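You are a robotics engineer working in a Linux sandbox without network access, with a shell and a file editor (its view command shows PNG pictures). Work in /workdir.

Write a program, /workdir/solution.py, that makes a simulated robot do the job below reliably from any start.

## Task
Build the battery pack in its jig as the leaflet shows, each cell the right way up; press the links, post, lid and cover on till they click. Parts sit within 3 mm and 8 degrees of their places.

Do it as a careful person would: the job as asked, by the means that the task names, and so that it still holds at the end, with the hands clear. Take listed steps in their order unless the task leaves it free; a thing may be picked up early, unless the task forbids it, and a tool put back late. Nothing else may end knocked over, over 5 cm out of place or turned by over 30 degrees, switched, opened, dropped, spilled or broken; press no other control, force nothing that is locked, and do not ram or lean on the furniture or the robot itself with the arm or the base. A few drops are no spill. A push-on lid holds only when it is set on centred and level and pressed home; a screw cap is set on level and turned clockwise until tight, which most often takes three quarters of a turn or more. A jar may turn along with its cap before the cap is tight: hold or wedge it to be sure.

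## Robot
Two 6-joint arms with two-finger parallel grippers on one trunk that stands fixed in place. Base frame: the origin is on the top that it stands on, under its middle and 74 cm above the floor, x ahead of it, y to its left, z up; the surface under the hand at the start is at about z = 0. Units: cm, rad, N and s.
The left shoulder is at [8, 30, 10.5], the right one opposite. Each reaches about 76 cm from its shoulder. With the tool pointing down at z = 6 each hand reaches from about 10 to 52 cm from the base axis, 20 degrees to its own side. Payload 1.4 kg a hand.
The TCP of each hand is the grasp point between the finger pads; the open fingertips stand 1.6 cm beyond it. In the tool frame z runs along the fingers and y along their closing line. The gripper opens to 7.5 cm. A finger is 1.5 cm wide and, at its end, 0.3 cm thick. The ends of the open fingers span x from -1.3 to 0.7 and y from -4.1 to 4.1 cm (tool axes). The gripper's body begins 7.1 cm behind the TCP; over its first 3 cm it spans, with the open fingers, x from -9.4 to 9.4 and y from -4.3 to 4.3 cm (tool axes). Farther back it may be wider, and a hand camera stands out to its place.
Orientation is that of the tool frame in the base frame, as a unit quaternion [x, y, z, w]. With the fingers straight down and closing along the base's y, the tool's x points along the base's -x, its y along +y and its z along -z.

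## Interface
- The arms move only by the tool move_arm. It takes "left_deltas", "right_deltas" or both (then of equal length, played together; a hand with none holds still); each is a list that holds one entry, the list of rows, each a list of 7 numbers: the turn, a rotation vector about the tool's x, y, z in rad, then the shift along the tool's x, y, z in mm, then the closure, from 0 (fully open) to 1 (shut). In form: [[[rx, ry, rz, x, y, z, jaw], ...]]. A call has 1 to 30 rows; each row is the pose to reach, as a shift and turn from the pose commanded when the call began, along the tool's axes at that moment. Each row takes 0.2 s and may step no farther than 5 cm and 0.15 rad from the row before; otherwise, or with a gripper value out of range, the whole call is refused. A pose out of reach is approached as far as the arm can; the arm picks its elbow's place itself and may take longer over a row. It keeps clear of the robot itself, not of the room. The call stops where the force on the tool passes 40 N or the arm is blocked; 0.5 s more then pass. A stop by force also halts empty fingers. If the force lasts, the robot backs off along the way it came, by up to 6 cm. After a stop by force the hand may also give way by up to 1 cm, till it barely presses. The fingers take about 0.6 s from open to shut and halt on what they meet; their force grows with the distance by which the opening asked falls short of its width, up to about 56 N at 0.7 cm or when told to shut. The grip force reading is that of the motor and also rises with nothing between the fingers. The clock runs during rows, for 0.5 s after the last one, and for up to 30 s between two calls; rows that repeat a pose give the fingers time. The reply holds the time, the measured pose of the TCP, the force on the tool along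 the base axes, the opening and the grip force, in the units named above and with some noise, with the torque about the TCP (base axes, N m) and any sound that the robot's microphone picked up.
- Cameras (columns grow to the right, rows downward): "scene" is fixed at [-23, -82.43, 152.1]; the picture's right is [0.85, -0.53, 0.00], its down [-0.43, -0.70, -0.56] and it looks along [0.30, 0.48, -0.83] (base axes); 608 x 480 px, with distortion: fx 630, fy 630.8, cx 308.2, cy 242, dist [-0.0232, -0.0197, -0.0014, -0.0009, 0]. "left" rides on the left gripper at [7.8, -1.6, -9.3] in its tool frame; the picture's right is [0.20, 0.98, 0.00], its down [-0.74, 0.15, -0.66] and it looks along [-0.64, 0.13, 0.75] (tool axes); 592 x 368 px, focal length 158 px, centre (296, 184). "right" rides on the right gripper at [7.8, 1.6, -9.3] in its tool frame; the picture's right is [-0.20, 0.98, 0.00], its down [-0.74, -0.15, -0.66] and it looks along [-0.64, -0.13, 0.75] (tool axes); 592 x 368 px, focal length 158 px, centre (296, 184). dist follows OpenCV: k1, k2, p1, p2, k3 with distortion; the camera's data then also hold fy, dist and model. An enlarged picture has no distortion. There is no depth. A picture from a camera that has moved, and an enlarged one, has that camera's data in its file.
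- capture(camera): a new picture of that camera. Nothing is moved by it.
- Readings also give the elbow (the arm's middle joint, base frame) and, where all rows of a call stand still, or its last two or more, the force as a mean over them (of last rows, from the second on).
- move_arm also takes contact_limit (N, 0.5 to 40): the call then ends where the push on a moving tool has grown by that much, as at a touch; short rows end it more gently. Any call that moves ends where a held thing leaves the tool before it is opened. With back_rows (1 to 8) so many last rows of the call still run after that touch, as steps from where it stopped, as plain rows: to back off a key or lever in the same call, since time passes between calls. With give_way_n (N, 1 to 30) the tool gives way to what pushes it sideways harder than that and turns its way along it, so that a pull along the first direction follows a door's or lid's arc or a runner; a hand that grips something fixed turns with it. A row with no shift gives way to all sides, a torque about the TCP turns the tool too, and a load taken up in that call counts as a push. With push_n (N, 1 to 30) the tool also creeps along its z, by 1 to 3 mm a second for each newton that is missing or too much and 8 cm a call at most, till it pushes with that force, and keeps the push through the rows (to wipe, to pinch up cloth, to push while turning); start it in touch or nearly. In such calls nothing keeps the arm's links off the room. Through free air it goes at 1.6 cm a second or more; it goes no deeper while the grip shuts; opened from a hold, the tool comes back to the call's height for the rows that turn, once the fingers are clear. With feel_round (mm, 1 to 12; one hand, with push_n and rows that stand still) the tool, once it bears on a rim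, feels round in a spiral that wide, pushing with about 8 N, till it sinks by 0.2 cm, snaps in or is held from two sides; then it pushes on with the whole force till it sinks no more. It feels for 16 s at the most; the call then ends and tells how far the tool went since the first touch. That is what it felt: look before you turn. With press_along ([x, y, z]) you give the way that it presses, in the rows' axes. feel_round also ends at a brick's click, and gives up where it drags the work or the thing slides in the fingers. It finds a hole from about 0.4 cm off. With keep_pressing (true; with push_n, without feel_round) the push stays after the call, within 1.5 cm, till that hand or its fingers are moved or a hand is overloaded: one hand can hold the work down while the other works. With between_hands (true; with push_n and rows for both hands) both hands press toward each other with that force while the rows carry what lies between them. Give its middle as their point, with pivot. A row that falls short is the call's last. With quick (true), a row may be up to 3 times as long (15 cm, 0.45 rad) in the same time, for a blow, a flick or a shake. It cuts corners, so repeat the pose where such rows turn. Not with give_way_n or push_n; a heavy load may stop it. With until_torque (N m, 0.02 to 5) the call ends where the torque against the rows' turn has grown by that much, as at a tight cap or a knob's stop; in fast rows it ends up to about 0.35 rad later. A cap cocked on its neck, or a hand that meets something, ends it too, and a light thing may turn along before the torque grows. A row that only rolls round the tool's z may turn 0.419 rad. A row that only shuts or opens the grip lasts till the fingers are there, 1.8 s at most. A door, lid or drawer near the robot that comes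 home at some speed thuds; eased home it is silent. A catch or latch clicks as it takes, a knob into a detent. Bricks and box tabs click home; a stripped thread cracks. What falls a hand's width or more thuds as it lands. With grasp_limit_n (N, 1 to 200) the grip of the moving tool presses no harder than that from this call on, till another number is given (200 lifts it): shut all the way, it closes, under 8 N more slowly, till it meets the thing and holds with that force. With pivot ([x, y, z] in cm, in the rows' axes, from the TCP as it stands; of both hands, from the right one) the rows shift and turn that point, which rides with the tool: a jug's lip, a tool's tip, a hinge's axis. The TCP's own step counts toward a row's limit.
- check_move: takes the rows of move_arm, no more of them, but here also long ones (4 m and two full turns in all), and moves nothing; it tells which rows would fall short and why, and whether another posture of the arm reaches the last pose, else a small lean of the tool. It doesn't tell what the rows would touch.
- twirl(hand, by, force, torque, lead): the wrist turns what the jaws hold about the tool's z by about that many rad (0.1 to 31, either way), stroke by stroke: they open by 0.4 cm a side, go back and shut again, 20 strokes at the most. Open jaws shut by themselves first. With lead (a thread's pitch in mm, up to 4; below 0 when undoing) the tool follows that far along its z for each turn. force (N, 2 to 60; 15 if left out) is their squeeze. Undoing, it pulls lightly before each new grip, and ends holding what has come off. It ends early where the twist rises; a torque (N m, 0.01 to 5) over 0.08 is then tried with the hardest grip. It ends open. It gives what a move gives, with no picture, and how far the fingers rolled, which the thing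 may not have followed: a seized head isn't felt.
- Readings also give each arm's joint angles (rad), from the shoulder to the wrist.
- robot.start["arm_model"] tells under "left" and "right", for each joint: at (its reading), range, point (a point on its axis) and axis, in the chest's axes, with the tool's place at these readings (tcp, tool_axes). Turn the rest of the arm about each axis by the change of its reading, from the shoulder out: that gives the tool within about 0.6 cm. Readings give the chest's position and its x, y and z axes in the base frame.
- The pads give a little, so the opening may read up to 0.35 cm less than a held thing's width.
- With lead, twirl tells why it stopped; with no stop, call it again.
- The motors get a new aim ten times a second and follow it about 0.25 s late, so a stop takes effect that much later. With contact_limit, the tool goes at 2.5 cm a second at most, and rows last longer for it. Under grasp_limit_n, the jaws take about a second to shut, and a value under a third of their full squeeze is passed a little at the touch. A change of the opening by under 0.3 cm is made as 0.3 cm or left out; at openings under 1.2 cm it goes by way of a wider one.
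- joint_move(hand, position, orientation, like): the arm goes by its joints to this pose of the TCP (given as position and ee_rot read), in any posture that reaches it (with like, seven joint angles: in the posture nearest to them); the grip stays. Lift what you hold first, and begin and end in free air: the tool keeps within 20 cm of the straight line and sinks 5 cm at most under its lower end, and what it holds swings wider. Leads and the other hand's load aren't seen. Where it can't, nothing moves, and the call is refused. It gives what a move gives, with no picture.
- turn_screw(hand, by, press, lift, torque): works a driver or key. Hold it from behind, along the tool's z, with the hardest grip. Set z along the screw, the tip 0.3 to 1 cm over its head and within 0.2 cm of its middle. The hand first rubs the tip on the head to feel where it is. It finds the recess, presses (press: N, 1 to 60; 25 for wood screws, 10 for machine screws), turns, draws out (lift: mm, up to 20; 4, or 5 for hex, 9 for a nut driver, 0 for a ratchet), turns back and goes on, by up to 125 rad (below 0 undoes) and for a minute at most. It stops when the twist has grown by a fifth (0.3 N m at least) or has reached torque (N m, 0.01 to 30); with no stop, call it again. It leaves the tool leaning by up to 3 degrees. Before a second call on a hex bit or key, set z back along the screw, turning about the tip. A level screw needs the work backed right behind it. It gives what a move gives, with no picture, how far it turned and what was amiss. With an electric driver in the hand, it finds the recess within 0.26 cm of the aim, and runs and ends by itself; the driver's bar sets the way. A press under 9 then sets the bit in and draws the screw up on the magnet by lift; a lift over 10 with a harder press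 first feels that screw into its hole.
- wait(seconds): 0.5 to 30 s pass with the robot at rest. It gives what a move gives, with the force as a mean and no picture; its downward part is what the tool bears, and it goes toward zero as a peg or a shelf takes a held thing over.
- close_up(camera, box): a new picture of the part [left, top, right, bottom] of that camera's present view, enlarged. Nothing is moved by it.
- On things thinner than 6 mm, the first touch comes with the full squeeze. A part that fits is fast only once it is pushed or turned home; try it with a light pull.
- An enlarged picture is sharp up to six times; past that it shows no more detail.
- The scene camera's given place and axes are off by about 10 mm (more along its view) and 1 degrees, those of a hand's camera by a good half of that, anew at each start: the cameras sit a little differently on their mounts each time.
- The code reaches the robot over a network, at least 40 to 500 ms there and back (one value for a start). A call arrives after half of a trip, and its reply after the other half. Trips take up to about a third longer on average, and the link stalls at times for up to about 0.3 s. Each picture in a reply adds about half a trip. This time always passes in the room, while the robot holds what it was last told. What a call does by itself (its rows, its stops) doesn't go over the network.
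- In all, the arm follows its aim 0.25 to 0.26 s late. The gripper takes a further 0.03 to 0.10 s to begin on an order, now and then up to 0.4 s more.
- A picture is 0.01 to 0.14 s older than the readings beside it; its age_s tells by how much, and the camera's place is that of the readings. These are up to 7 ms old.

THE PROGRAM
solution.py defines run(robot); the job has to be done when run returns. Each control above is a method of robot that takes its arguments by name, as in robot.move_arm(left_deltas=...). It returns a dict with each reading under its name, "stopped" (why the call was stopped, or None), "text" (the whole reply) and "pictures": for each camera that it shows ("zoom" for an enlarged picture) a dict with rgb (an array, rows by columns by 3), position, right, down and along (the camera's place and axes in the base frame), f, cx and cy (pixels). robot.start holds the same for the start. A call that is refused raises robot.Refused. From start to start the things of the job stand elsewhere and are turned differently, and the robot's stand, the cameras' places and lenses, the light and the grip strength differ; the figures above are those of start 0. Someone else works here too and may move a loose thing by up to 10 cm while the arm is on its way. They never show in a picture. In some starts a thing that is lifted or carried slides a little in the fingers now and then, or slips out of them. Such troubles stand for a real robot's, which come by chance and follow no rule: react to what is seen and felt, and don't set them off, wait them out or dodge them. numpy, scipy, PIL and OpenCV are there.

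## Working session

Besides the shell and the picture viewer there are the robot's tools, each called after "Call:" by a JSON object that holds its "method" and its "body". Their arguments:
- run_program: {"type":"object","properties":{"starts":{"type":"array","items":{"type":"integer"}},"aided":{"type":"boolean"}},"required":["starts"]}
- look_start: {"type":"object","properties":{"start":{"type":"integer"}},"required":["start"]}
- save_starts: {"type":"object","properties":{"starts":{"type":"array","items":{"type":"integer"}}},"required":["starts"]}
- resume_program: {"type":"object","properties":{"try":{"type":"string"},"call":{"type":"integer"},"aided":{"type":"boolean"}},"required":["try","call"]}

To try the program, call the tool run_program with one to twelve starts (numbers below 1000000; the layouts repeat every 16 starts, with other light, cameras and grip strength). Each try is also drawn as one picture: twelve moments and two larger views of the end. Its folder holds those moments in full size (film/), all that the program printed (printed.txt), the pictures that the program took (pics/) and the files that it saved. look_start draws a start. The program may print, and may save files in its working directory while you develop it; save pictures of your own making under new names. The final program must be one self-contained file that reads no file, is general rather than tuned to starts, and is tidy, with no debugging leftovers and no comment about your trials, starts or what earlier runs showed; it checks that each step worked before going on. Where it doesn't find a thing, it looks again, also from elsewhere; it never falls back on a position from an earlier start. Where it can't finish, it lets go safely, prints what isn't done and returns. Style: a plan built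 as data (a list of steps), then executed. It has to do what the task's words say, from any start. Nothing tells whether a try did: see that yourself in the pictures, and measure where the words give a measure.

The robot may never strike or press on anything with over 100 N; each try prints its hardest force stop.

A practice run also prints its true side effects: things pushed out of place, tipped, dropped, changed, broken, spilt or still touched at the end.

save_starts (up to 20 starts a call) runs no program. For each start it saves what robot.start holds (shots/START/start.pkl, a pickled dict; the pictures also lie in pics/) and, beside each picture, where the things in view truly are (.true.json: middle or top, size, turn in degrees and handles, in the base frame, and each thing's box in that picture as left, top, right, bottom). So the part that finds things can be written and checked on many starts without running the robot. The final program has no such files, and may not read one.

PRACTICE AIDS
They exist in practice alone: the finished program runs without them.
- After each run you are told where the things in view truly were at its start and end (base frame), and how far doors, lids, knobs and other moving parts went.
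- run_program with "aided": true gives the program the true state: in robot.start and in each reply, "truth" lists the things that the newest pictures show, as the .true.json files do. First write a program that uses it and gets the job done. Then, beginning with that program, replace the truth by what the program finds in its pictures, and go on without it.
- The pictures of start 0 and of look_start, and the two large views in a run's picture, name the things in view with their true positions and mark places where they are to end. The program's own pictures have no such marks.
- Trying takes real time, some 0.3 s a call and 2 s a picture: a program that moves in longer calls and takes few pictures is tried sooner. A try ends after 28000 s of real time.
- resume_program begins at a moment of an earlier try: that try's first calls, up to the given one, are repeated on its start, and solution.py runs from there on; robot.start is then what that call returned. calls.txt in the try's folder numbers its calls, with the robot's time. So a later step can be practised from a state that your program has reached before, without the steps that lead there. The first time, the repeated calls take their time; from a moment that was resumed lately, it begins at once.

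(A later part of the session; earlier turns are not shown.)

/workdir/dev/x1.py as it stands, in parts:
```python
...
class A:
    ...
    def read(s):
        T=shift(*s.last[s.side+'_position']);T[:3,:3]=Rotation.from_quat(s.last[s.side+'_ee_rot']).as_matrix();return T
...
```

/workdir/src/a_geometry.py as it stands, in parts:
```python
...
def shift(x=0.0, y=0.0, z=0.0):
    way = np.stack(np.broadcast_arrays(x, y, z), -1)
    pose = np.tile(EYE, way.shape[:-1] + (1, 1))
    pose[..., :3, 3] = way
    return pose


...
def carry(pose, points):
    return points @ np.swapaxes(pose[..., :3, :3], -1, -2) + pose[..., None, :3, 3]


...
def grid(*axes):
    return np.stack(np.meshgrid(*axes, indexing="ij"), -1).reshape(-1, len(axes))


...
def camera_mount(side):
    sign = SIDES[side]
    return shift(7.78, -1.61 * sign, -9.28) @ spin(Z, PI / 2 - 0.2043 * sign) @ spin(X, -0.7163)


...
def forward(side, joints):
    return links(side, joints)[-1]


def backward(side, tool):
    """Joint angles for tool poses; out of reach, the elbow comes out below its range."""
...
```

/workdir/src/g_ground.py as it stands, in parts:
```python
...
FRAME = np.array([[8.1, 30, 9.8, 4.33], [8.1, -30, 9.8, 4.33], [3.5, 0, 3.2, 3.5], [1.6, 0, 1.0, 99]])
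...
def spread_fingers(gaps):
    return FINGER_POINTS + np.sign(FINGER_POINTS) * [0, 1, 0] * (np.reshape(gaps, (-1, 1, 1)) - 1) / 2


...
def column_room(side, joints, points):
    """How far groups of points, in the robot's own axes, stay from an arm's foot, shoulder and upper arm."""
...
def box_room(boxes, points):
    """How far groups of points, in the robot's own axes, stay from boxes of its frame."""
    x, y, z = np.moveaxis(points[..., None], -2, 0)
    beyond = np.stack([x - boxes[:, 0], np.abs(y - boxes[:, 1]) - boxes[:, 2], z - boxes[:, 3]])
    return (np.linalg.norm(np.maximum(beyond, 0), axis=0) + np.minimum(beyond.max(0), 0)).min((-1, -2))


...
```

```bash
cd /workdir; cat src/g_ground.py; cat src/a_geometry.py; cat dev/hooks.py
```

```text
# ---------------------------------------------------------------- free space

CORNER, EXTENT = np.array([-15, -100]), (95, 200)
SQUARES = grid(*map(np.arange, EXTENT)) + CORNER + 0.5
TALL, LOW = 25, 6
TUCKED_RADIUS, TUCKED_HEIGHT = 22, 17
FINE, NEAR, WIDE = range(3)
# Boxes as (front, middle, half width, top): those that the robot keeps round the arms' feet, the mast's
# foot and the mast, and the whole plate under each arm.
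FRAME = np.array([[8.1, 30, 9.8, 4.33], [8.1, -30, 9.8, 4.33], [3.5, 0, 3.2, 3.5], [1.6, 0, 1.0, 99]])
PLATES = {side: np.array([[8.1, 30 * sign, 11.8, 5.5]]) for side, sign in SIDES.items()}


def distances(arms, spots):
    """How far spots on the table are from each arm's axis."""
    return length(spots[:, None] - np.array([arm.axis() for arm in arms]))


class Ground:
    """How high unknown things may stand on each square of the table: no higher than where a camera saw past."""

    def __init__(self, arms):
        self.heights = np.where(distances(arms, SQUARES).min(1) < TUCKED_RADIUS + 12, TUCKED_HEIGHT - 6, TALL)
        self.pictures = []

    def carve(self, things):
        for arm, joints, picture in self.pictures:
            eye = arm.eye(joints)
            table = cv2.medianBlur(np.uint8(picture.off_table < 3), 5) > 0
            known = picture.mask([(thing.shape.solids, inverse(eye) @ thing.place()) for thing in things], 4)
            bare, low = (cv2.erode(np.uint8(mask & ~picture.covered), disc(2)) > 0 for mask in (table, table | known))
            for level in range(0, TALL, 3):
                points = carry(inverse(eye), np.c_[SQUARES, np.full(len(SQUARES), level)])
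                pixels = picture.project(points)
                shown = picture.inside(pixels) & (points[:, Z] > 1) & (eye[Z, 3] - level > 0.3 * length(points))
                free = shown & (bare if level < LOW else low)[picture.index(pixels)]
                self.heights[free] = np.minimum(self.heights[free], level)
        self.pictures = []


class Relief:
    """The heights of all that stands on the table, by the millimetre, grown by a fine, a near and a wide margin.
    What is unknown is taken to end that much sooner than the cameras have shown."""

    def __init__(self, ground, arms, things, daring):
        ground.carve(things)
        bodies = [carry(thing.place(), solid.corners) for thing in things for solid in thing.shape.solids]
        layer = np.zeros(np.multiply(EXTENT, 10), np.uint8)
        for corners in sorted(bodies, key=lambda corners: corners[:, Z].max()):
            hull = cv2.convexHull(np.int32((corners[:, :2] - CORNER) * 10)[:, ::-1].copy())
            cv2.fillConvexPoly(layer, hull, round(10 * corners[:, Z].max()))
        ground.heights[cv2.dilate(layer[5::10, 5::10].copy(), disc(2)).ravel() > 0] = 0
        self.bare = cv2.erode(np.uint8(ground.heights == 0).reshape(EXTENT), disc(3)).ravel() > 0
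        unknown = ground.heights * (ground.heights > LOW) * (distances(arms, SQUARES).min(1) > 10)
        unknown = cv2.erode(np.uint8(unknown).reshape(EXTENT), disc(daring)).ravel()
        mast = length(SQUARES - np.mean([arm.axis() for arm in arms], 0) + [6, 0]) < 5.5
        unknown = np.uint8(np.where(mast, TALL, unknown)).reshape(EXTENT)
        layer, self.layers = np.maximum(layer, np.kron(unknown, np.full((10, 10), 10, np.uint8))), []
        for margin in (1, 4, 10):
            layer = cv2.dilate(layer, disc(margin))
            self.layers.append(layer)

    def room(self, points, margin):
        """How far the lowest of some points stays above what is under it."""
        layer = self.layers[margin]
        index = np.clip(((points[..., :2] - CORNER) * 10).astype(int), 0, np.subtract(layer.shape, 1))
        return (points[..., Z] - layer[index[..., 0], index[..., 1]] / 10).min(-1)


def finger_points():
    shares = np.linspace(0, 1, 4)[:, None, None]
    outlines = [solid.outlines for solid in finger_solids(1, -6.3)]
    rings = np.concatenate([low + shares * (high - low) for low, high in outlines])
    return np.concatenate([rings.reshape(-1, 3)] + [rings[:, side] + share * (rings[:, side + 1] - rings[:, side])
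                                                    for side in (0, 2) for share in (0.25, 0.5, 0.75)])


FINGER_POINTS = finger_points()
BODY_POINTS = np.r_[grid(np.linspace(-9.4, 0.9, 7), np.linspace(-4.3, 4.3, 5), [-6.3]),
                    grid([-9.4, -4.4, 0.9], [-4.3, 0, 4.3], [-9, -12, -16]),
                    grid([4, 7.3, 9.7], [-2.9, 0, 2.9], [-9.6, -12.5])]


def spread_fingers(gaps):
    return FINGER_POINTS + np.sign(FINGER_POINTS) * [0, 1, 0] * (np.reshape(gaps, (-1, 1, 1)) - 1) / 2


def hand_points(arm, joints, gaps):
    """Points on the fingers, and on the gripper's body, the camera and the wrist."""
    tools, gaps = arm.place(joints), np.reshape(gaps, (-1, 1, 1))
    body = BODY_POINTS + np.sign(BODY_POINTS) * [0, 1, 0] * np.maximum(gaps / 2 - 1.3, 0) * (BODY_POINTS[:, Z:] > -7)
    elbow, pitch, wrist = (pose[:, :3, 3] for pose in arm.foot(arm.errors) @ np.array(links(arm.side, joints)[:3]))
    forearm = np.stack([wrist, pitch, 0.7 * pitch + 0.3 * elbow], 1) - [0, 0, 3.5]
    forearm[..., Z] += TALL * (forearm[..., Z] > TUCKED_HEIGHT + 4)
    return carry(tools, spread_fingers(gaps)), np.concatenate([carry(tools, body), forearm], 1)


def column_room(side, joints, points):
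    """How far groups of points, in the robot's own axes, stay from an arm's foot, shoulder and upper arm."""
    hub = (shoulder(side) @ spin(Z, joints[..., 0]) @ shift(2))[..., None, :3, 3]
    upper = unit(links(side, joints)[0][..., None, :3, 3] - hub)
    along = np.clip(((points - hub) * upper).sum(-1, keepdims=True), 0, UPPER_ARM)
    foot = np.hypot(length(points[..., :2] - shoulder(side)[:2, 3]), np.maximum(points[..., Z] - 5, 0))
    return np.min([foot - 3.8, length(points - hub) - 4.5, length(points - hub - along * upper) - 2.4], (0, -1))


def box_room(boxes, points):
    """How far groups of points, in the robot's own axes, stay from boxes of its frame."""
    x, y, z = np.moveaxis(points[..., None], -2, 0)
    beyond = np.stack([x - boxes[:, 0], np.abs(y - boxes[:, 1]) - boxes[:, 2], z - boxes[:, 3]])
    return (np.linalg.norm(np.maximum(beyond, 0), axis=0) + np.minimum(beyond.max(0), 0)).min((-1, -2))


def own_room(arm, joints, gaps):
    """How far the hand stays from where the robot would stop it short of itself."""
    tools = forward(arm.side, joints)
    fingers, body = carry(tools, spread_fingers(gaps)), carry(tools, np.r_[
        grid(np.linspace(-9.4, -0.2, 5), np.linspace(-4.8, 4.8, 5), [-7.1, -9, -12]),
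        carry(camera_mount(arm.side), grid([-1.6, 0, 1.6], [-2, 0, 2], [-0.2, 0.6]))])
    return np.min([column_room(arm.side, joints, np.concatenate([fingers, body], 1)) - 0.5,
                   box_room(FRAME, fingers) - 1.6, box_room(FRAME, body) - 2.0], 0)
"""Builds the battery pack in its jig.

The hand cameras find the parts by colour and measure them by fitting edge
models. One Kalman filter holds the poses of the parts together with the errors
of both arms. A planner picks arm and grasp for each step of PLAN, with a stop on
the table where a part has to be turned or handed on. Units: cm, rad, N.
"""
import contextlib
import copy
import itertools
import math
from dataclasses import dataclass

import cv2
import numpy as np
from scipy.spatial.transform import Rotation

cv2.setNumThreads(1)
PI = math.pi
X, Y, Z = range(3)
EYE = np.eye(4)


class Trouble(Exception):
    """A move did not go as it should."""


class Hopeless(Exception):
    """The job cannot be finished."""


# ---------------------------------------------------------------- geometry

def spin(axis, angle):
    """Turns about X, Y or Z as 4x4 poses, for one angle or an array of them."""
    angle = np.asarray(angle, float)
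    pose = np.tile(EYE, angle.shape + (1, 1))
    i, j = (axis + 1) % 3, (axis + 2) % 3
    pose[..., i, i] = pose[..., j, j] = np.cos(angle)
    pose[..., j, i] = np.sin(angle)
    pose[..., i, j] = -pose[..., j, i]
    return pose


def shift(x=0.0, y=0.0, z=0.0):
    way = np.stack(np.broadcast_arrays(x, y, z), -1)
    pose = np.tile(EYE, way.shape[:-1] + (1, 1))
    pose[..., :3, 3] = way
    return pose


def inverse(pose):
    return np.linalg.inv(pose)


def nudge(step):
    """The pose for a rotation vector and a shift, given as six numbers."""
    step = np.array(step, float)
    pose = shift(*np.moveaxis(step[..., 3:], -1, 0))
    turns = Rotation.from_rotvec(step[..., :3].reshape(-1, 3)).as_matrix()
    pose[..., :3, :3] = turns.reshape(pose[..., :3, :3].shape)
    return pose


def offset(first, second):
    """The six numbers that nudge one pose into another, in the axes of the first."""
    step = inverse(first) @ second
    turns = Rotation.from_matrix(step[..., :3, :3].reshape(-1, 3, 3)).as_rotvec()
    return np.concatenate([turns.reshape(step[..., :3, 3].shape), step[..., :3, 3]], -1)


def carry(pose, points):
    return points @ np.swapaxes(pose[..., :3, :3], -1, -2) + pose[..., None, :3, 3]


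def length(vectors):
    return np.linalg.norm(vectors, axis=-1)


def unit(vectors):
    return vectors / np.maximum(length(vectors), 1e-12)[..., None]


def grid(*axes):
    return np.stack(np.meshgrid(*axes, indexing="ij"), -1).reshape(-1, len(axes))


# ---------------------------------------------------------------- kinematics

SIDES = {"left": 1, "right": -1}
DOWN = spin(Y, PI)
UPPER_ARM, FOREARM, WRIST, CRANK = 26.4, 25.22, 7.4, 0.2402
TCP = shift(4.4, 0, 16.63)
LOWEST = np.array([-1.75, -1.2, 0.45, -1.536, -1.536, -2.059])
HIGHEST = np.array([1.75, 2.0, 2.9, 1.536, 1.536, 2.059])
FULL_GAP = 7.5


def shoulder(side):
    return shift(6, 30 * SIDES[side], 10.5)


def camera_mount(side):
    sign = SIDES[side]
    return shift(7.78, -1.61 * sign, -9.28) @ spin(Z, PI / 2 - 0.2043 * sign) @ spin(X, -0.7163)


def links(side, joints):
    """Poses of the elbow, the wrist's two joints and the tool."""
    q = np.moveaxis(joints, -1, 0)
    elbow = shoulder(side) @ spin(Z, q[0]) @ shift(2) @ spin(Y, q[1] - PI / 2) @ shift(UPPER_ARM)
    pitch = elbow @ spin(Y, q[2] - CRANK) @ shift(FOREARM)
    wrist = pitch @ spin(Y, q[3] + CRANK) @ shift(WRIST)
    tool = wrist @ spin(Y, -PI / 2) @ spin(X, q[4]) @ spin(Z, q[5]) @ DOWN @ TCP
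    return elbow, pitch, wrist, tool


def forward(side, joints):
    return links(side, joints)[-1]


def backward(side, tool):
    """Joint angles for tool poses; out of reach, the elbow comes out below its range."""
    wrist = inverse(shoulder(side)) @ tool @ inverse(TCP)
    heading = np.arctan2(wrist[..., 1, 3], wrist[..., 0, 3])
    wrist = spin(Z, -heading) @ wrist
    along = wrist[..., :3, 2]
    slope = np.arctan2(along[..., 0], -along[..., 2]) - PI / 2
    out = wrist[..., 0, 3] - 2 - WRIST * np.cos(slope)
    up = wrist[..., 2, 3] - WRIST * np.sin(slope)
    span = np.clip(np.hypot(out, up), 3, UPPER_ARM + FOREARM - 1e-6)
    aim = np.arctan2(up, out)
    upper = aim + np.arccos((span ** 2 + UPPER_ARM ** 2 - FOREARM ** 2) / (2 * span * UPPER_ARM))
    lower = aim - np.arccos((span ** 2 + FOREARM ** 2 - UPPER_ARM ** 2) / (2 * span * FOREARM))
    swing = np.arcsin(np.clip(along[..., 1], -1, 1))
    rest = spin(X, -swing) @ spin(Y, slope + PI / 2) @ wrist @ DOWN
    roll = np.arctan2(rest[..., 1, 0], rest[..., 0, 0])
    return np.stack([heading, PI / 2 - upper, CRANK + upper - lower, lower - slope - CRANK, swing, roll], -1)


def joint_room(joints):
    """How far the nearest joint is from the end of its range."""
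    return np.minimum(joints - LOWEST, HIGHEST - joints).min(-1)


def over_table(side, heading, radius, height, roll=0.0, tilt=0.0):
    """A tool pose given round the arm's own axis; headings count toward the robot's middle."""
    foot = shift(*shoulder(side)[:2, 3]) @ spin(Z, -SIDES[side] * heading)
    return foot @ shift(radius, 0, height) @ spin(Y, -tilt) @ spin(Z, -SIDES[side] * roll) @ DOWN


# ================================================================ development only
import pickle, time, os
np.set_printoptions(precision=2, suppress=True, linewidth=220)
_out = open('out.txt', 'w'); _count = itertools.count(); os.makedirs('dbg', exist_ok=True); DEV = {}; FULL = list(PLAN)
def dbg(*a): print(*a, file=_out, flush=True)
def brief(T): return '(%.2f %.2f %.2f y%.1f t%.1f)' % (*T[:3, 3], math.degrees(math.atan2(T[1, 0], T[0, 0]) if abs(T[2, 2]) > .5 else math.atan2(T[1, 2], T[0, 2])), math.degrees(math.acos(np.clip(T[2, 2], -1, 1))))
_measure = Sight.measure
def measure(self, arm, picture, thing, others=None, hint=None):
    s = _measure(self, arm, picture, thing, others, hint); n = next(_count)
    im = np.ascontiguousarray(picture.rgb[:, :, ::-1]); oth = self.others(arm, thing) if others is None else others
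    exp = s.pose @ inverse(nudge(s.evidence[2]))
    for M, col, sp in ((exp, (0, 255, 255), 12), (s.pose, (255, 0, 255), 4)):
        for u, v in np.rint(picture.project(carry(M, picture.outline(thing.shape, M, oth, sp)[0]))).astype(int): im[v, u:u + 2] = col
    text = '%d %s %s e%.2f p%.2f' % (n, arm.side[0], thing.kind.name, s.edges, s.paint) + ' askew' * thing.askew
    cv2.putText(im, text, (3, 14), 0, .5, (0, 255, 255), 1); cv2.imwrite('dbg/%04d.jpg' % n, im)
    dbg('  M', text, 'OK' if s.good else '--', brief(arm.eye() @ s.pose), 'step', s.evidence[2] * [57.3, 57.3, 57.3, 10, 10, 10])
    return s
Sight.measure = measure
def save(w, name):
    r = w.robot; w.robot = None
    for a in w.arms: a.robot = None
    w.planner()
    st = dict(arms=[{k: v for k, v in a.__dict__.items() if k not in ('held',)} for a in w.arms], spread=w.belief.spread, askew=[t.askew for t in w.things], heights=w.ground.heights,
              things=[(t.pose, None if t.holder is None else ('arm', w.arms.index(t.holder)) if t.holder in w.arms else ('thing', w.things.index(t.holder))) for t in w.things])
    pickle.dump(st, open(name, 'wb')); w.robot = r
    for a in w.arms: a.robot = r
_note = Arm.note
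def note(self, reply):
    _note(self, reply); DEV['reply'] = reply
    if reply.get('truth'): DEV['truth'] = reply['truth']
Arm.note = note
_play = Arm.play
def play(self, rows, **o):
    try: return _play(self, rows, **o)
    finally:
        r = DEV['reply']; P = self.place(); snd = [l for l in r['text'].split('\n') if any(k in l for k in ('sound', 'click', 'thud', 'heard'))]
        dbg('  P %s t%.1f n%d' % (self.side[0], r['t'], len(rows)), P[:3, 3], 'off', (P[:3, 3] - self.place(rows[-1] if DEV.get('want') is None else DEV['want'])[:3, 3]) * 10, 'c' if DEV.pop('want', None) is None else 'w', 'F', np.round(r[self.side + '_ft_force']), 'g%.2f' % self.gap, (r['stopped'] or '')[:150].replace('the force on the tool changed by as much as was asked; the commanded pose now lies on the row', 'TOUCH')[:110], *snd)
Arm.play = play
def traced(cls, name, show):
    f = getattr(cls, name)
    def g(self, *a, **k):
        t = time.process_time()
        try: r = f(self, *a, **k)
        except Trouble as e: dbg('TROUBLE in', name, e); raise
        s = show(self, a, r)
        if s is not None: dbg(name.upper(), s, 'cpu %.1f/%.0f' % (time.process_time() - t, time.process_time()))
        return r
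    setattr(cls, name, g)
traced(Planner, 'next_move', lambda s, a, m: 'NONE' if m is None else '%s %s %s w%.1f tool %s tilt %.0f %s drop %.2f final %s' % (m.arm.side, m.thing.kind.name, brief(m.thing.place()), m.grasp.width, m.tool[:3, 3], math.degrees(math.acos(min(1, -m.tool[2, 2]))), '' if m.target is None else brief(m.target), m.drop, m.final))
traced(Builder, 'view', lambda s, a, r: 'missing ' + ' '.join(t.kind.name for t in s.things if t.pose is None))
traced(Builder, 'inspect', lambda s, a, r: a[2].name)
traced(Builder, 'accomplish', lambda s, a, r: save(s, 'state_%02d.pkl' % [x.name for x in FULL].index(a[0].name)) or a[0].name + ' ' + '=' * 30)
traced(Builder, 'begin', lambda s, a, r: save(s, 'state.pkl') or '')
_lead = Arm.lead
def lead(self, rows, *a, **o):
    DEV['want'] = rows[-1] if len(rows) <= 30 else None
    return _lead(self, rows, *a, **o)
Arm.lead = lead

_truth = open('truth.txt', 'w')
class Spy:
    def __init__(self, r): self.r = r; self.start = r.start; self.Refused = r.Refused
    def __getattr__(self, k):
        f = getattr(self.r, k)
        def g(**a):
            try: rep = f(**a)
            except self.Refused as e: dbg('REFUSED', k, e); raise
            if k != 'move_arm' and rep.get('truth'):
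                print(rep.get('t'), a.get('camera'), '|'.join('%s %s y%s t%s' % (t['name'], t.get('centre'), t.get('yaw'), t.get('tilt')) for t in rep['truth']), file=_truth, flush=True)
            if k == 'move_arm' and (rep['stopped'] and 'as much as' not in rep['stopped'] or 'short' in rep['text']): dbg('TEXT', rep['text'].replace('\n', ' / ')[:1500])
            return rep
        return g
_run = run
def run(robot):
    t = time.time(); _run(Spy(robot)); dbg('END real %.0f cpu %.0f' % (time.time() - t, time.process_time()))
_next = Planner.next_move
def next_move(self, *a):
    m = _next(self, *a)
    if m is None: save(DEV['w'], 'state_hopeless%d.pkl' % DEV['w'].daring)
    return m
Planner.next_move = next_move
_init = Builder.__init__
def init(self, r): _init(self, r); DEV['w'] = self
Builder.__init__ = init
_recover = Builder.recover
def recover(self):
    DEV['nrec'] = DEV.get('nrec', 0) + 1; save(self, 'trouble_%02d.pkl' % DEV['nrec']); dbg('RECOVER', DEV['nrec']); return _recover(self)
Builder.recover = recover

NAMES = {'cell': 'green cell', 'base': 'pack base', 'link': 'cell link', 'sensor': 'heat sensor', 'post': 'post', 'lid': 'lid', 'cover': 'cover', 'jig': 'jig'}
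def true_of(t):
    c = [np.array(x['centre']) for x in DEV.get('truth', []) if NAMES[t.kind.name] in x['name'] and 'centre' in x]
    return min(c, key=lambda p: length(p - t.middle())) if c else None
_guide = Builder.guide_in
def guide_in(self, arm, seat, *a):
    t, b = arm.held, self.one(BASE); T, B = true_of(t), true_of(b)
    if T is not None and B is not None and t is not b:
        e = (t.middle() - b.middle()) - (T - B); R = arm.place()[:3, :3]
        dbg('RELERR', arm.side[0], t.kind.name, 'up' if t.place()[2, 2] > 0 else 'down', 'tool', np.round(10 * e @ R, 1), 'base', np.round(10 * e @ b.place()[:3, :3], 1), 'baseerr', np.round(10 * (b.middle() - B), 1))
    return _guide(self, arm, seat, *a)
Builder.guide_in = guide_in
_ease = Builder.ease_down
def ease_down(arm, seat, goal, enough):
    h = _ease(arm, seat, goal, enough); dbg('EASE %s %.2f %s' % (arm.held.kind.name, h, 'in' if arm.clicked or h <= max(goal, enough) else 'STUCK')); return h
Builder.ease_down = staticmethod(ease_down)
_snote = Spy.__getattr__
def _getattr(self, k):
    g = _snote(self, k)
    def f(**a):
        rep = g(**a)
        if rep.get('truth'): DEV['truth'] = rep['truth']
        return rep
    return f
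Spy.__getattr__ = _getattr
```

View /workdir/runs/037_start1607/film.png

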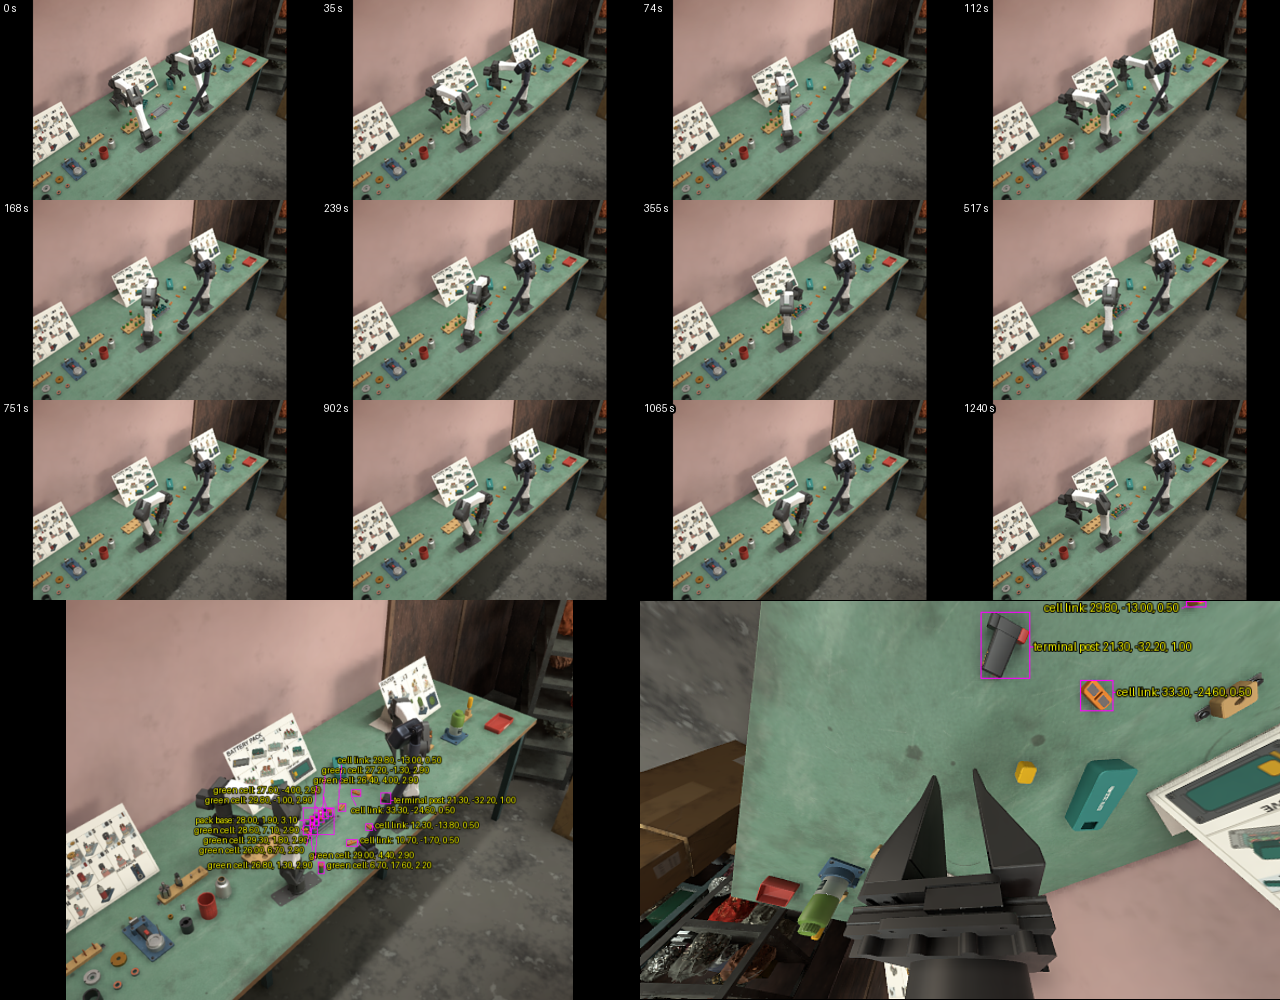

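```bash
cd /workdir; cp solution.py solution_037.py; cp -r src src_037; sed -n 385,420p runs/037_start1607/calls.txt; cat > solution.py <<'E'
def run(robot):
    print(robot.start["text"])
E
```

```text
385 650.3 s move_arm
386 650.4 s close_up
387 651.0 s close_up
388 652.4 s move_arm
389 653.2 s move_arm
390 654.0 s move_arm
391 654.8 s move_arm
392 655.6 s move_arm
393 657.1 s move_arm
394 658.5 s move_arm
395 659.9 s move_arm
396 661.3 s move_arm
397 662.3 s move_arm
398 663.1 s move_arm
399 664.1 s move_arm
400 665.7 s move_arm
401 666.5 s move_arm
402 666.7 s close_up
403 667.5 s close_up
404 700.8 s move_arm
405 701.8 s move_arm
406 701.9 s capture
407 702.4 s close_up
408 703.8 s move_arm
409 704.8 s move_arm
410 705.6 s move_arm
411 706.4 s move_arm
412 707.2 s move_arm
413 727.5 s move_arm
414 727.6 s capture
415 728.3 s close_up
416 729.9 s move_arm
417 730.7 s move_arm
418 731.5 s move_arm
419 732.3 s move_arm
420 733.1 s move_arm
```

Call:
{"method": "resume_program", "body": {"try": "037_start1607", "call": 538}}

```text
start 1607: the program ran to its end; ended at 1090 s after 0 calls; force stops 0; side effects: none; picture: runs/038_start1607/film.png
truly, at the start (base frame, cm): pack base middle [41.9, 8.7, 2.7], turned -55.0 degrees; green cell middle [26.4, 26.6, 2.5], turned -81.0 degrees; green cell middle [6.7, 17.6, 2.2], turned 137.0 degrees; green cell middle [26.0, 10.9, 2.6], turned 150.0 degrees; green cell middle [30.5, 35.7, 2.5], turned -81.0 degrees; green cell middle [31.8, 27.4, 2.5], turned -81.0 degrees; green cell middle [31.1, 31.6, 2.5], turned -81.0 degrees; green cell middle [40.8, 22.1, 2.2], turned 37.0 degrees; green cell middle [33.1, 19.1, 2.5], turned -81.0 degrees; heat sensor middle [45.2, -10.9, 2.4],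 turned -81.0 degrees; cell link middle [33.3, -24.6, 0.5], turned 18.0 degrees; cell link middle [12.3, -13.8, 0.5], turned 178.0 degrees; cell link middle [29.8, -13.0, 0.5], turned -68.0 degrees; cell link middle [10.7, -1.7, 0.5], turned -101.0 degrees; terminal post middle [21.3, -32.2, 1.0], turned 121.0 degrees; pack lid middle [50.6, -29.4, 1.8], turned 145.0 degrees
truly, at the end (base frame, cm): pack base middle [28.0, 1.9, 3.1], turned -81.0 degrees; green cell middle [29.3, 1.8, 2.9], turned 107.0 degrees; green cell middle [6.7, 17.6, 2.2], turned 137.0 degrees; green cell middle [26.0, 6.7, 2.9], turned -165.0 degrees; green cell middle [28.6, 7.1, 2.9], turned 139.0 degrees; green cell middle [29.0, 4.4, 2.9], turned -161.0 degrees; green cell middle [26.4, 4.0, 2.9], turned 108.0 degrees; green cell middle [26.8, 1.3, 2.9], turned -40.0 degrees; green cell middle [27.2, -1.3, 2.9], turned 130.0 degrees; cell link middle [33.3, -24.6, 0.5], turned 18.0 degrees; cell link middle [12.3, -13.8, 0.5], turned 178.0 degrees; cell link middle [29.8, -13.0, 0.5], turned -68.0 degrees; cell link middle [10.7, -1.7, 0.5], turned -101.0 degrees; terminal post middle [21.3, -32.2, 1.0], turned 121.0 degrees; pack lid middle [50.6, -29.4, 1.8], turned 145.0 degrees; contact cover middle [37.8, -37.0, 1.1], turned -133.0 degrees
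t: 1090.2
left_position: [6.24, 16.85, 6.91]
left_ee_rot: [0.465, 0.883, 0.012, -0.057]
left_ft_force: [-0.8, -0.4, 0.4]
left_mean force: [0.29, -0.23, 0.44]
left_torque: [0.05, -0.02, 0.01]
left_finger_gap: 3.7
left_grip_force: 0.1
left_joint angles: [1.34, -0.286, 0.0, 2.318, 1.203, 1.499, 0.368]
left_elbow: [4.79, 35.3, 35.8]
right_position: [24.55, -41.66, 16.97]
right_ee_rot: [0.272, 0.962, -0.001, -0.006]
right_ft_force: [-0.7, -0.4, 0.0]
right_mean force: [-0.2, 0.12, -0.71]
right_torque: [0.0, -0.01, -0.04]
right_finger_gap: 2.81
right_grip_force: 0.0
right_joint angles: [-0.557, -0.01, 0.0, 1.662, 1.503, 1.576, -0.003]
right_elbow: [7.49, -30.91, 36.91]
left joints allow a turn about the tool's z of: [0.524, 0.0]
chest position: [0.01, 0.0, 10.5]
chest axes: [[1.0, 0.0, 0.0], [0.0, 1.0, 0.0], [0.0, 0.0, 1.0]]
```

Call:
{"method": "resume_program", "body": {"try": "037_start1607", "call": 409}}

```text
start 1607: the program ran to its end; ended at 705 s after 0 calls; force stops 0; side effects: none; picture: runs/039_start1607/film.png
truly, at the start (base frame, cm): pack base middle [41.9, 8.7, 2.7], turned -55.0 degrees; green cell middle [26.4, 26.6, 2.5], turned -81.0 degrees; green cell middle [6.7, 17.6, 2.2], turned 137.0 degrees; green cell middle [26.0, 10.9, 2.6], turned 150.0 degrees; green cell middle [30.5, 35.7, 2.5], turned -81.0 degrees; green cell middle [31.8, 27.4, 2.5], turned -81.0 degrees; green cell middle [31.1, 31.6, 2.5], turned -81.0 degrees; green cell middle [40.8, 22.1, 2.2], turned 37.0 degrees; green cell middle [33.1, 19.1, 2.5], turned -81.0 degrees; heat sensor middle [45.2, -10.9, 2.4], turned -81.0 degrees; cell link middle [33.3, -24.6, 0.5], turned 18.0 degrees; cell link middle [12.3, -13.8, 0.5], turned 178.0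 degrees; cell link middle [29.8, -13.0, 0.5], turned -68.0 degrees; cell link middle [10.7, -1.7, 0.5], turned -101.0 degrees; terminal post middle [21.3, -32.2, 1.0], turned 121.0 degrees; pack lid middle [50.6, -29.4, 1.8], turned 145.0 degrees
truly, at the end (base frame, cm): pack base middle [28.0, 1.9, 3.1], turned -81.0 degrees; green cell middle [29.3, 1.8, 2.9], turned 107.0 degrees; green cell middle [6.7, 17.6, 2.2], turned 137.0 degrees; green cell middle [26.0, 6.7, 2.9], turned -165.0 degrees; green cell middle [28.6, 7.1, 2.9], turned 139.0 degrees; green cell middle [29.0, 4.4, 2.9], turned -161.0 degrees; green cell middle [26.4, 4.0, 2.9], turned 108.0 degrees; green cell middle [26.8, 1.3, 2.9], turned -40.0 degrees; green cell middle [27.2, -1.3, 2.9], turned 130.0 degrees; cell link middle [33.3, -24.6, 0.5], turned 18.0 degrees; cell link middle [12.3, -13.8, 0.5], turned 178.0 degrees; cell link middle [10.7, -1.7, 0.5], turned -101.0 degrees; terminal post middle [21.3, -32.2, 1.0], turned 121.0 degrees; pack lid middle [50.6, -29.4, 1.8], turned 145.0 degrees; contact cover middle [37.8, -37.0, 1.1], turned -133.0 degrees; hammer case middle [21.0, 52.6, 4.1], turned -81.0 degrees
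t: 704.8
left_position: [6.18, 17.0, 7.61]
left_ee_rot: [0.465, 0.884, 0.011, -0.054]
left_ft_force: [-0.9, -0.1, 0.6]
left_torque: [0.05, -0.02, -0.04]
left_finger_gap: 3.7
left_grip_force: 0.1
left_joint angles: [1.344, -0.305, 0.0, 2.302, 1.232, 1.503, 0.374]
left_elbow: [4.69, 35.8, 35.71]
left hand out of reach, approached as far as the arm can: row 2 (row 2: the arm would meet the robot's body; short by 0.8 cm and 0.0 rad)
right_position: [24.82, -41.61, 16.86]
right_ee_rot: [0.272, 0.962, -0.001, -0.006]
right_ft_force: [0.4, -0.7, -1.0]
right_torque: [-0.02, -0.05, 0.02]
right_finger_gap: 2.81
right_grip_force: 0.0
right_joint angles: [-0.55, -0.005, 0.0, 1.66, 1.497, 1.576, 0.002]
right_elbow: [7.58, -31.01, 36.9]
left joints allow a turn about the tool's z of: [2.094, 0.0]
chest position: [0.01, 0.0, 10.5]
chest axes: [[1.0, 0.0, 0.0], [0.0, 1.0, 0.0], [0.0, 0.0, 1.0]]
```

```bash
cd /workdir; cat dev/common.py dev/plan1.py; ls dev; grep -l check_move dev/* 2>/dev/null; cat > tmp/t1.py <<'E'
exec(open('solution_037.py').read())
np.set_printoptions(precision=2, suppress=True, linewidth=200)
class A: side='left'
for pos,q in (([6.18,17.0,7.61],[0.465,0.884,0.011,-0.054]),([6.24,16.85,6.91],[0.465,0.883,0.012,-0.057])):
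  for dz in (0,-0.8,-2,-3,-4):
    P=shift(*pos); P[:3,:3]=Rotation.from_quat(q).as_matrix(); P=shift(z=dz)@P
    j=backward('left',P)[None]
    tools=forward('left',j)
    fingers, body = carry(tools, spread_fingers(3.7)), carry(tools, np.r_[
        grid(np.linspace(-9.4, -0.2, 5), np.linspace(-4.8, 4.8, 5), [-7.1, -9, -12]),
        carry(camera_mount('left'), grid([-1.6, 0, 1.6], [-2, 0, 2], [-0.2, 0.6]))])
    print(dz,j, column_room('left',j,np.concatenate([fingers,body],1))-0.5, box_room(FRAME,fingers)-1.6, box_room(FRAME,body)-2, P[:3,2])
E
python3 tmp/t1.py
```

```text
import sys,pickle,glob,json,time,os
sys.path.insert(0,'/workdir')
import tools
for _f in sorted(glob.glob('/workdir/src/?_*.py')): exec(compile(open(_f).read(),_f,'exec'))
np.set_printoptions(precision=3,suppress=True,linewidth=200)
def overlay(p,items,k=1,others=()):
    im=cv2.resize(np.ascontiguousarray(p.rgb[:,:,::-1]),None,fx=k,fy=k,interpolation=cv2.INTER_CUBIC)
    for sh,M in items:
        P,_=p.outline(sh,M,others,3)
        for u,v in np.rint((p.project(carry(M,P))+0.5)*k-0.5).astype(int): im[v,u]=(255,0,255);im[v,u+1]=(255,255,255)
    return im
def fitdims(make,par,views,fixed=(),reaches=(5,4,3,3,2.5,2,2,2),sd=.3,quiet=False):
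    """views: dicts p,key,arg,pre(optional pose between key pose and object),others ; poses: dict key->[M,M0,sd6]"""
    views,poses=views;par=dict(par);keys=[k for k in par if k not in fixed];p0=np.array([par[k] for k in keys]);nk=len(keys);pk=list(poses)
    for rc in reaches:
        N=nk+6*len(pk);H=np.zeros((N,N));b=np.zeros(N);qs=[];cache={}
        H[:nk,:nk]+=np.eye(nk)/sd**2;b[:nk]+=(np.array([par[k] for k in keys])-p0)/sd**2
        for v in views:
            a=v.get('arg')
            if a not in cache:
                sh=make(par,a);cache[a]=sh,np.array([(make(dict(par,**{k:par[k]+1e-4}),a).edges[:,:6]-sh.edges[:,:6])/1e-4 for k in keys])
            sh,dE=cache[a];p=v['p'];M=poses[v['key']][0];P,al=p.outline(sh,M,v.get('others',()),3)
            if 'keep' in v: k_=v['keep'](P);P,al=P[k_],al[k_]
            E=sh.edges;D=E[:,3:6]-E[:,:3];t=np.clip(((P[:,None]-E[:,:3])*D).sum(2)/np.maximum((D*D).sum(1),1e-12),0,1)
            e=length(E[:,:3]+t[...,None]*D-P[:,None]).argmin(1);t=t[np.arange(len(P)),e]
            S=carry(M,P);px=p.project(S);n=unit(p.project(carry(M,P+.01*al))-px)[:,::-1]*[1,-1];off,w=p.nearest_edges(px,n,rc);r=-off
            g=p.focal/S[:,2:]*np.c_[n,-(n*S[:,:2]).sum(1)/S[:,2]]@M[:3,:3]
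            J=np.c_[((dE[:,e,:3]+t[:,None]*(dE[:,e,3:]-dE[:,e,:3]))*g).sum(2).T,np.cross(P,g),g];sc=max(.8,rc/2.5);W=w/(1+(r/sc)**2)**2/sc**2*.3
            ix=np.r_[np.arange(nk),nk+6*pk.index(v['key'])+np.arange(6)];H[np.ix_(ix,ix)]+=J.T@(J*W[:,None]);b[ix]+=J.T@(W*r);qs.append((w*(np.abs(r)<1)).mean())
        for i,k in enumerate(pk):
            M,M0,s=poses[k];ix=nk+6*i+np.arange(6);H[ix,ix]+=1/np.array(s)**2;b[ix]+=offset(M0,M)/np.array(s)**2
        x=-np.linalg.solve(H,b)
        for k,d in zip(keys,x): par[k]+=d
        for i,k in enumerate(pk): poses[k][0]=poses[k][0]@nudge(x[nk+6*i:nk+6*i+6])
    s=np.sqrt(np.diag(np.linalg.inv(H)))
    if not quiet: print('q',np.round(np.percentile(qs,[0,10,50,90]),2),', '.join('%s=%.3f(%.0f)'%(k,par[k],1000*e) for k,e in zip(keys,s)))
    return par
def load(name):
    st=pickle.load(open(name,'rb'))
    class R: start=pickle.load(open('/workdir/shots/0/start.pkl','rb'))
    w=Builder(R)
    for a,d in zip(w.arms,st['arms']): a.__dict__.update(d)
    w.belief.spread=st['spread'];w.ground.heights=st['heights']
    for t,(p,h) in zip(w.things,st['things']):
        t.pose=p;t.holder=None if h is None else (w.arms if h[0]=='arm' else w.things)[h[1]]
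        if h and h[0]=='arm': t.holder.held=t
    for t,a in zip(w.things,st.get('askew',[])): t.askew=a
    return w
def brief(T): return '(%.2f %.2f %.2f y%.1f t%.1f)' % (*T[:3, 3], math.degrees(math.atan2(T[1, 0], T[0, 0]) if abs(T[2, 2]) > .5 else math.atan2(T[1, 2], T[0, 2])), math.degrees(math.acos(np.clip(T[2, 2], -1, 1))))
import re,functools
@functools.cache
def shots(run):
    """(file, json, side, gap, time) of every picture that the program took"""
    fs=sorted(glob.glob(run+'/pics/*.png'),key=lambda f:int(os.path.basename(f).split('_')[0]))[3:]
    P=[(float(m.group(2)),m.group(1),float(m.group(3))) for m in (re.match(r'  P (.) t([\d.]+).* g([-\d.]+) ',l) for l in open(run+'/out.txt')) if m]
    ts=[float(l.split()[1]) for l in open(run+'/calls.txt') if 'close_up' in l or 'capture' in l];out=[]
    for f,t in zip(fs,ts):
        last=[g for g in P if g[0]<=t+.05][-1];out.append((f,json.load(open(f[:-3]+'json')),last[1],last[2],t))
    return out
def at(w,run,n):
    """arm and n-th picture of a run; sets the arm's joints and gap"""
    f,d,side,gap,t=shots(run)[n];d=dict(d,rgb=cv2.imread(f)[:,:,::-1].copy())
    cam=np.eye(4);cam[:3,:3]=np.c_[d['right'],d['down'],d['along']];cam[:3,3]=d['position'];cam=squared(cam)
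    arm=w.arms[side=='r'];arm.gap=gap;arm.joints=arm.joints_at_look=backward(arm.side,cam@inverse(camera_mount(arm.side)))
    p=Picture(d,arm.balance,arm.table);p.covered=p.mask([(finger_solids(arm.gap,-6.9)+[GRIPPER_BODY],inverse(arm.mount()))],1+p.focal/200);return arm,p
def showing(w,run,point,radius,t0=0,t1=1e9,off=110,big=40):
    ns=[]
    for n,(f,d,side,gap,t) in enumerate(shots(run)):
        if n<2 or not t0<=t<=t1 or 'zoom' not in f: continue
        arm=w.arms[side=='r'];cam=np.eye(4);cam[:3,:3]=np.c_[d['right'],d['down'],d['along']];cam[:3,3]=d['position']
        v=carry(inverse(arm.eye(backward(arm.side,squared(cam)@inverse(camera_mount(arm.side))))),np.array([point],float))[0]
        if v[2]>5 and abs(v[:2]/v[2]*d['f']+[d['cx'],d['cy']]-[296,184]).max()<off and d['f']*radius/v[2]>big: ns.append(n)
    return ns
exec(open('/workdir/dev/common.py').read())
ims=[]
for d in sys.argv[1:]:
    w=load(d+'/state.pkl')
    if abs(w.one(SENSOR).pose[2,2])<.5: w.one(SENSOR).pose=w.one(STAND).pose@shift(z=.3)
    pl=w.planner();im=cv2.applyColorMap(np.uint8(np.sqrt(pl.relief.layers[0]/250.)*255),cv2.COLORMAP_TURBO)
    im[np.kron(pl.relief.bare.reshape(EXTENT),np.ones((10,10)))*(pl.relief.layers[2]==0)>0]=(90,90,90)
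    ims.append(cv2.resize(im[::-1,::-1],None,fx=.38,fy=.38,interpolation=cv2.INTER_AREA))
    out=[];t0=time.time()
    for a in w.arms: a.aim=tucked(a,PARKED)
    for st in PLAN:
        txt=st.name.replace(' ','')[:9]+':'
        try:
          for k in range(8):
            held=[a.held for a in w.arms if a.held];things=held or [t for t in w.known() if t.kind is st.kind and t.loose]
            for w.daring in range(4):
                pl=w.planner();m=pl.next_move(things,Goal(w.one(st.onto).place()@st.seat,st.drops))
                if m: break
                txt+='?'
            if not m: raise Hopeless('none')
            a=m.arm;tilt=math.degrees(math.acos(min(1,-m.tool[2,2])))
            for o in w.arms:
                if o is not a and np.abs(o.aim-tucked(o,PARKED)).max()>.1: pl.route(o,tucked(o,PARKED));o.aim=tucked(o,PARKED)
            if not held:
                n=len(pl.route(a,raised(a,a.joints_for(m.tool),m.tool[2,3]+7)));txt+='%s%.0f'%(a.side[0].upper(),tilt)+'*'*(n>3)
                a.held=m.thing;a.width=a.gap=m.grasp.width;m.thing.holder=a;m.thing.pose=inverse(m.grasp.pose);a.aim=a.joints=a.joints_for(shift(z=3)@m.tool)
            else:
                n=len(pl.route(a,a.joints_for(shift(z=(pl.hover(st.kind,m.target)-m.drop) if m.final else 3)@m.tool)));a.held=None;a.aim=a.joints=a.joints_for(shift(z=6)@m.tool)
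                if m.final: m.thing.holder=w.one(st.onto);m.thing.pose=st.seat;txt+='>%.0f'%tilt+('d%.1f'%m.drop if m.drop else '')+'*'*(n>3);break
                m.thing.holder=None;m.thing.pose=m.target;txt+='>(%.0f,%.0f)%.0f '%(*m.target[:2,3],tilt)
        except (Trouble,Hopeless) as e:
            txt+=' !!!'+str(e)
            for a in w.arms: a.held=None
            t=things[0];t.holder=w.one(st.onto);t.pose=st.seat
        out.append(txt)
    print(d[-7:],'%.0fs'%(time.time()-t0),' | '.join(o.split(':')[1] if 'cell' in o or '-up' in o or 'link' in o else o for o in out))
tools.montage(ims,'/workdir/tmp/a.png',2)
after.py
chk.py
common.py
f1.py
fitcell.py
fr1.py
fr2.py
hooks.py
ins.py
insp.py
leaf.py
mk.sh
mont.py
p1.py
plan1.py
plan2.py
rs.py
st.sh
sub.py
x1.py
x2.py
x3.py
x4.py
0 [[-1.35 -0.3   2.3   1.23 -0.07  0.37]] [3.58] [0.56] [6.26] [-0.09  0.07 -0.99]
-0.8 [[-1.35 -0.3   2.33  1.2  -0.07  0.37]] [3.08] [0.01] [6.26] [-0.09  0.07 -0.99]
-2 [[-1.35 -0.28  2.37  1.15 -0.07  0.37]] [2.44] [-0.26] [6.26] [-0.09  0.07 -0.99]
-3 [[-1.35 -0.27  2.4   1.1  -0.07  0.37]] [2.01] [-0.29] [5.7] [-0.09  0.07 -0.99]
-4 [[-1.35 -0.26  2.43  1.05 -0.07  0.37]] [1.71] [-0.33] [4.77] [-0.09  0.07 -0.99]
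0 [[-1.34 -0.29  2.32  1.2  -0.07  0.37]] [3.21] [0.19] [6.21] [-0.09  0.07 -0.99]
-0.8 [[-1.34 -0.28  2.34  1.17 -0.07  0.37]] [2.76] [-0.1] [6.21] [-0.09  0.07 -0.99]
-2 [[-1.34 -0.26  2.38  1.11 -0.07  0.37]] [2.19] [-0.14] [6.04] [-0.09  0.07 -0.99]
-3 [[-1.34 -0.25  2.41  1.07 -0.07  0.37]] [1.85] [-0.17] [5.11] [-0.09  0.07 -0.99]
-4 [[-1.34 -0.23  2.44  1.02 -0.07  0.37]] [1.64] [-0.2] [4.21] [-0.09  0.07 -0.99]
```

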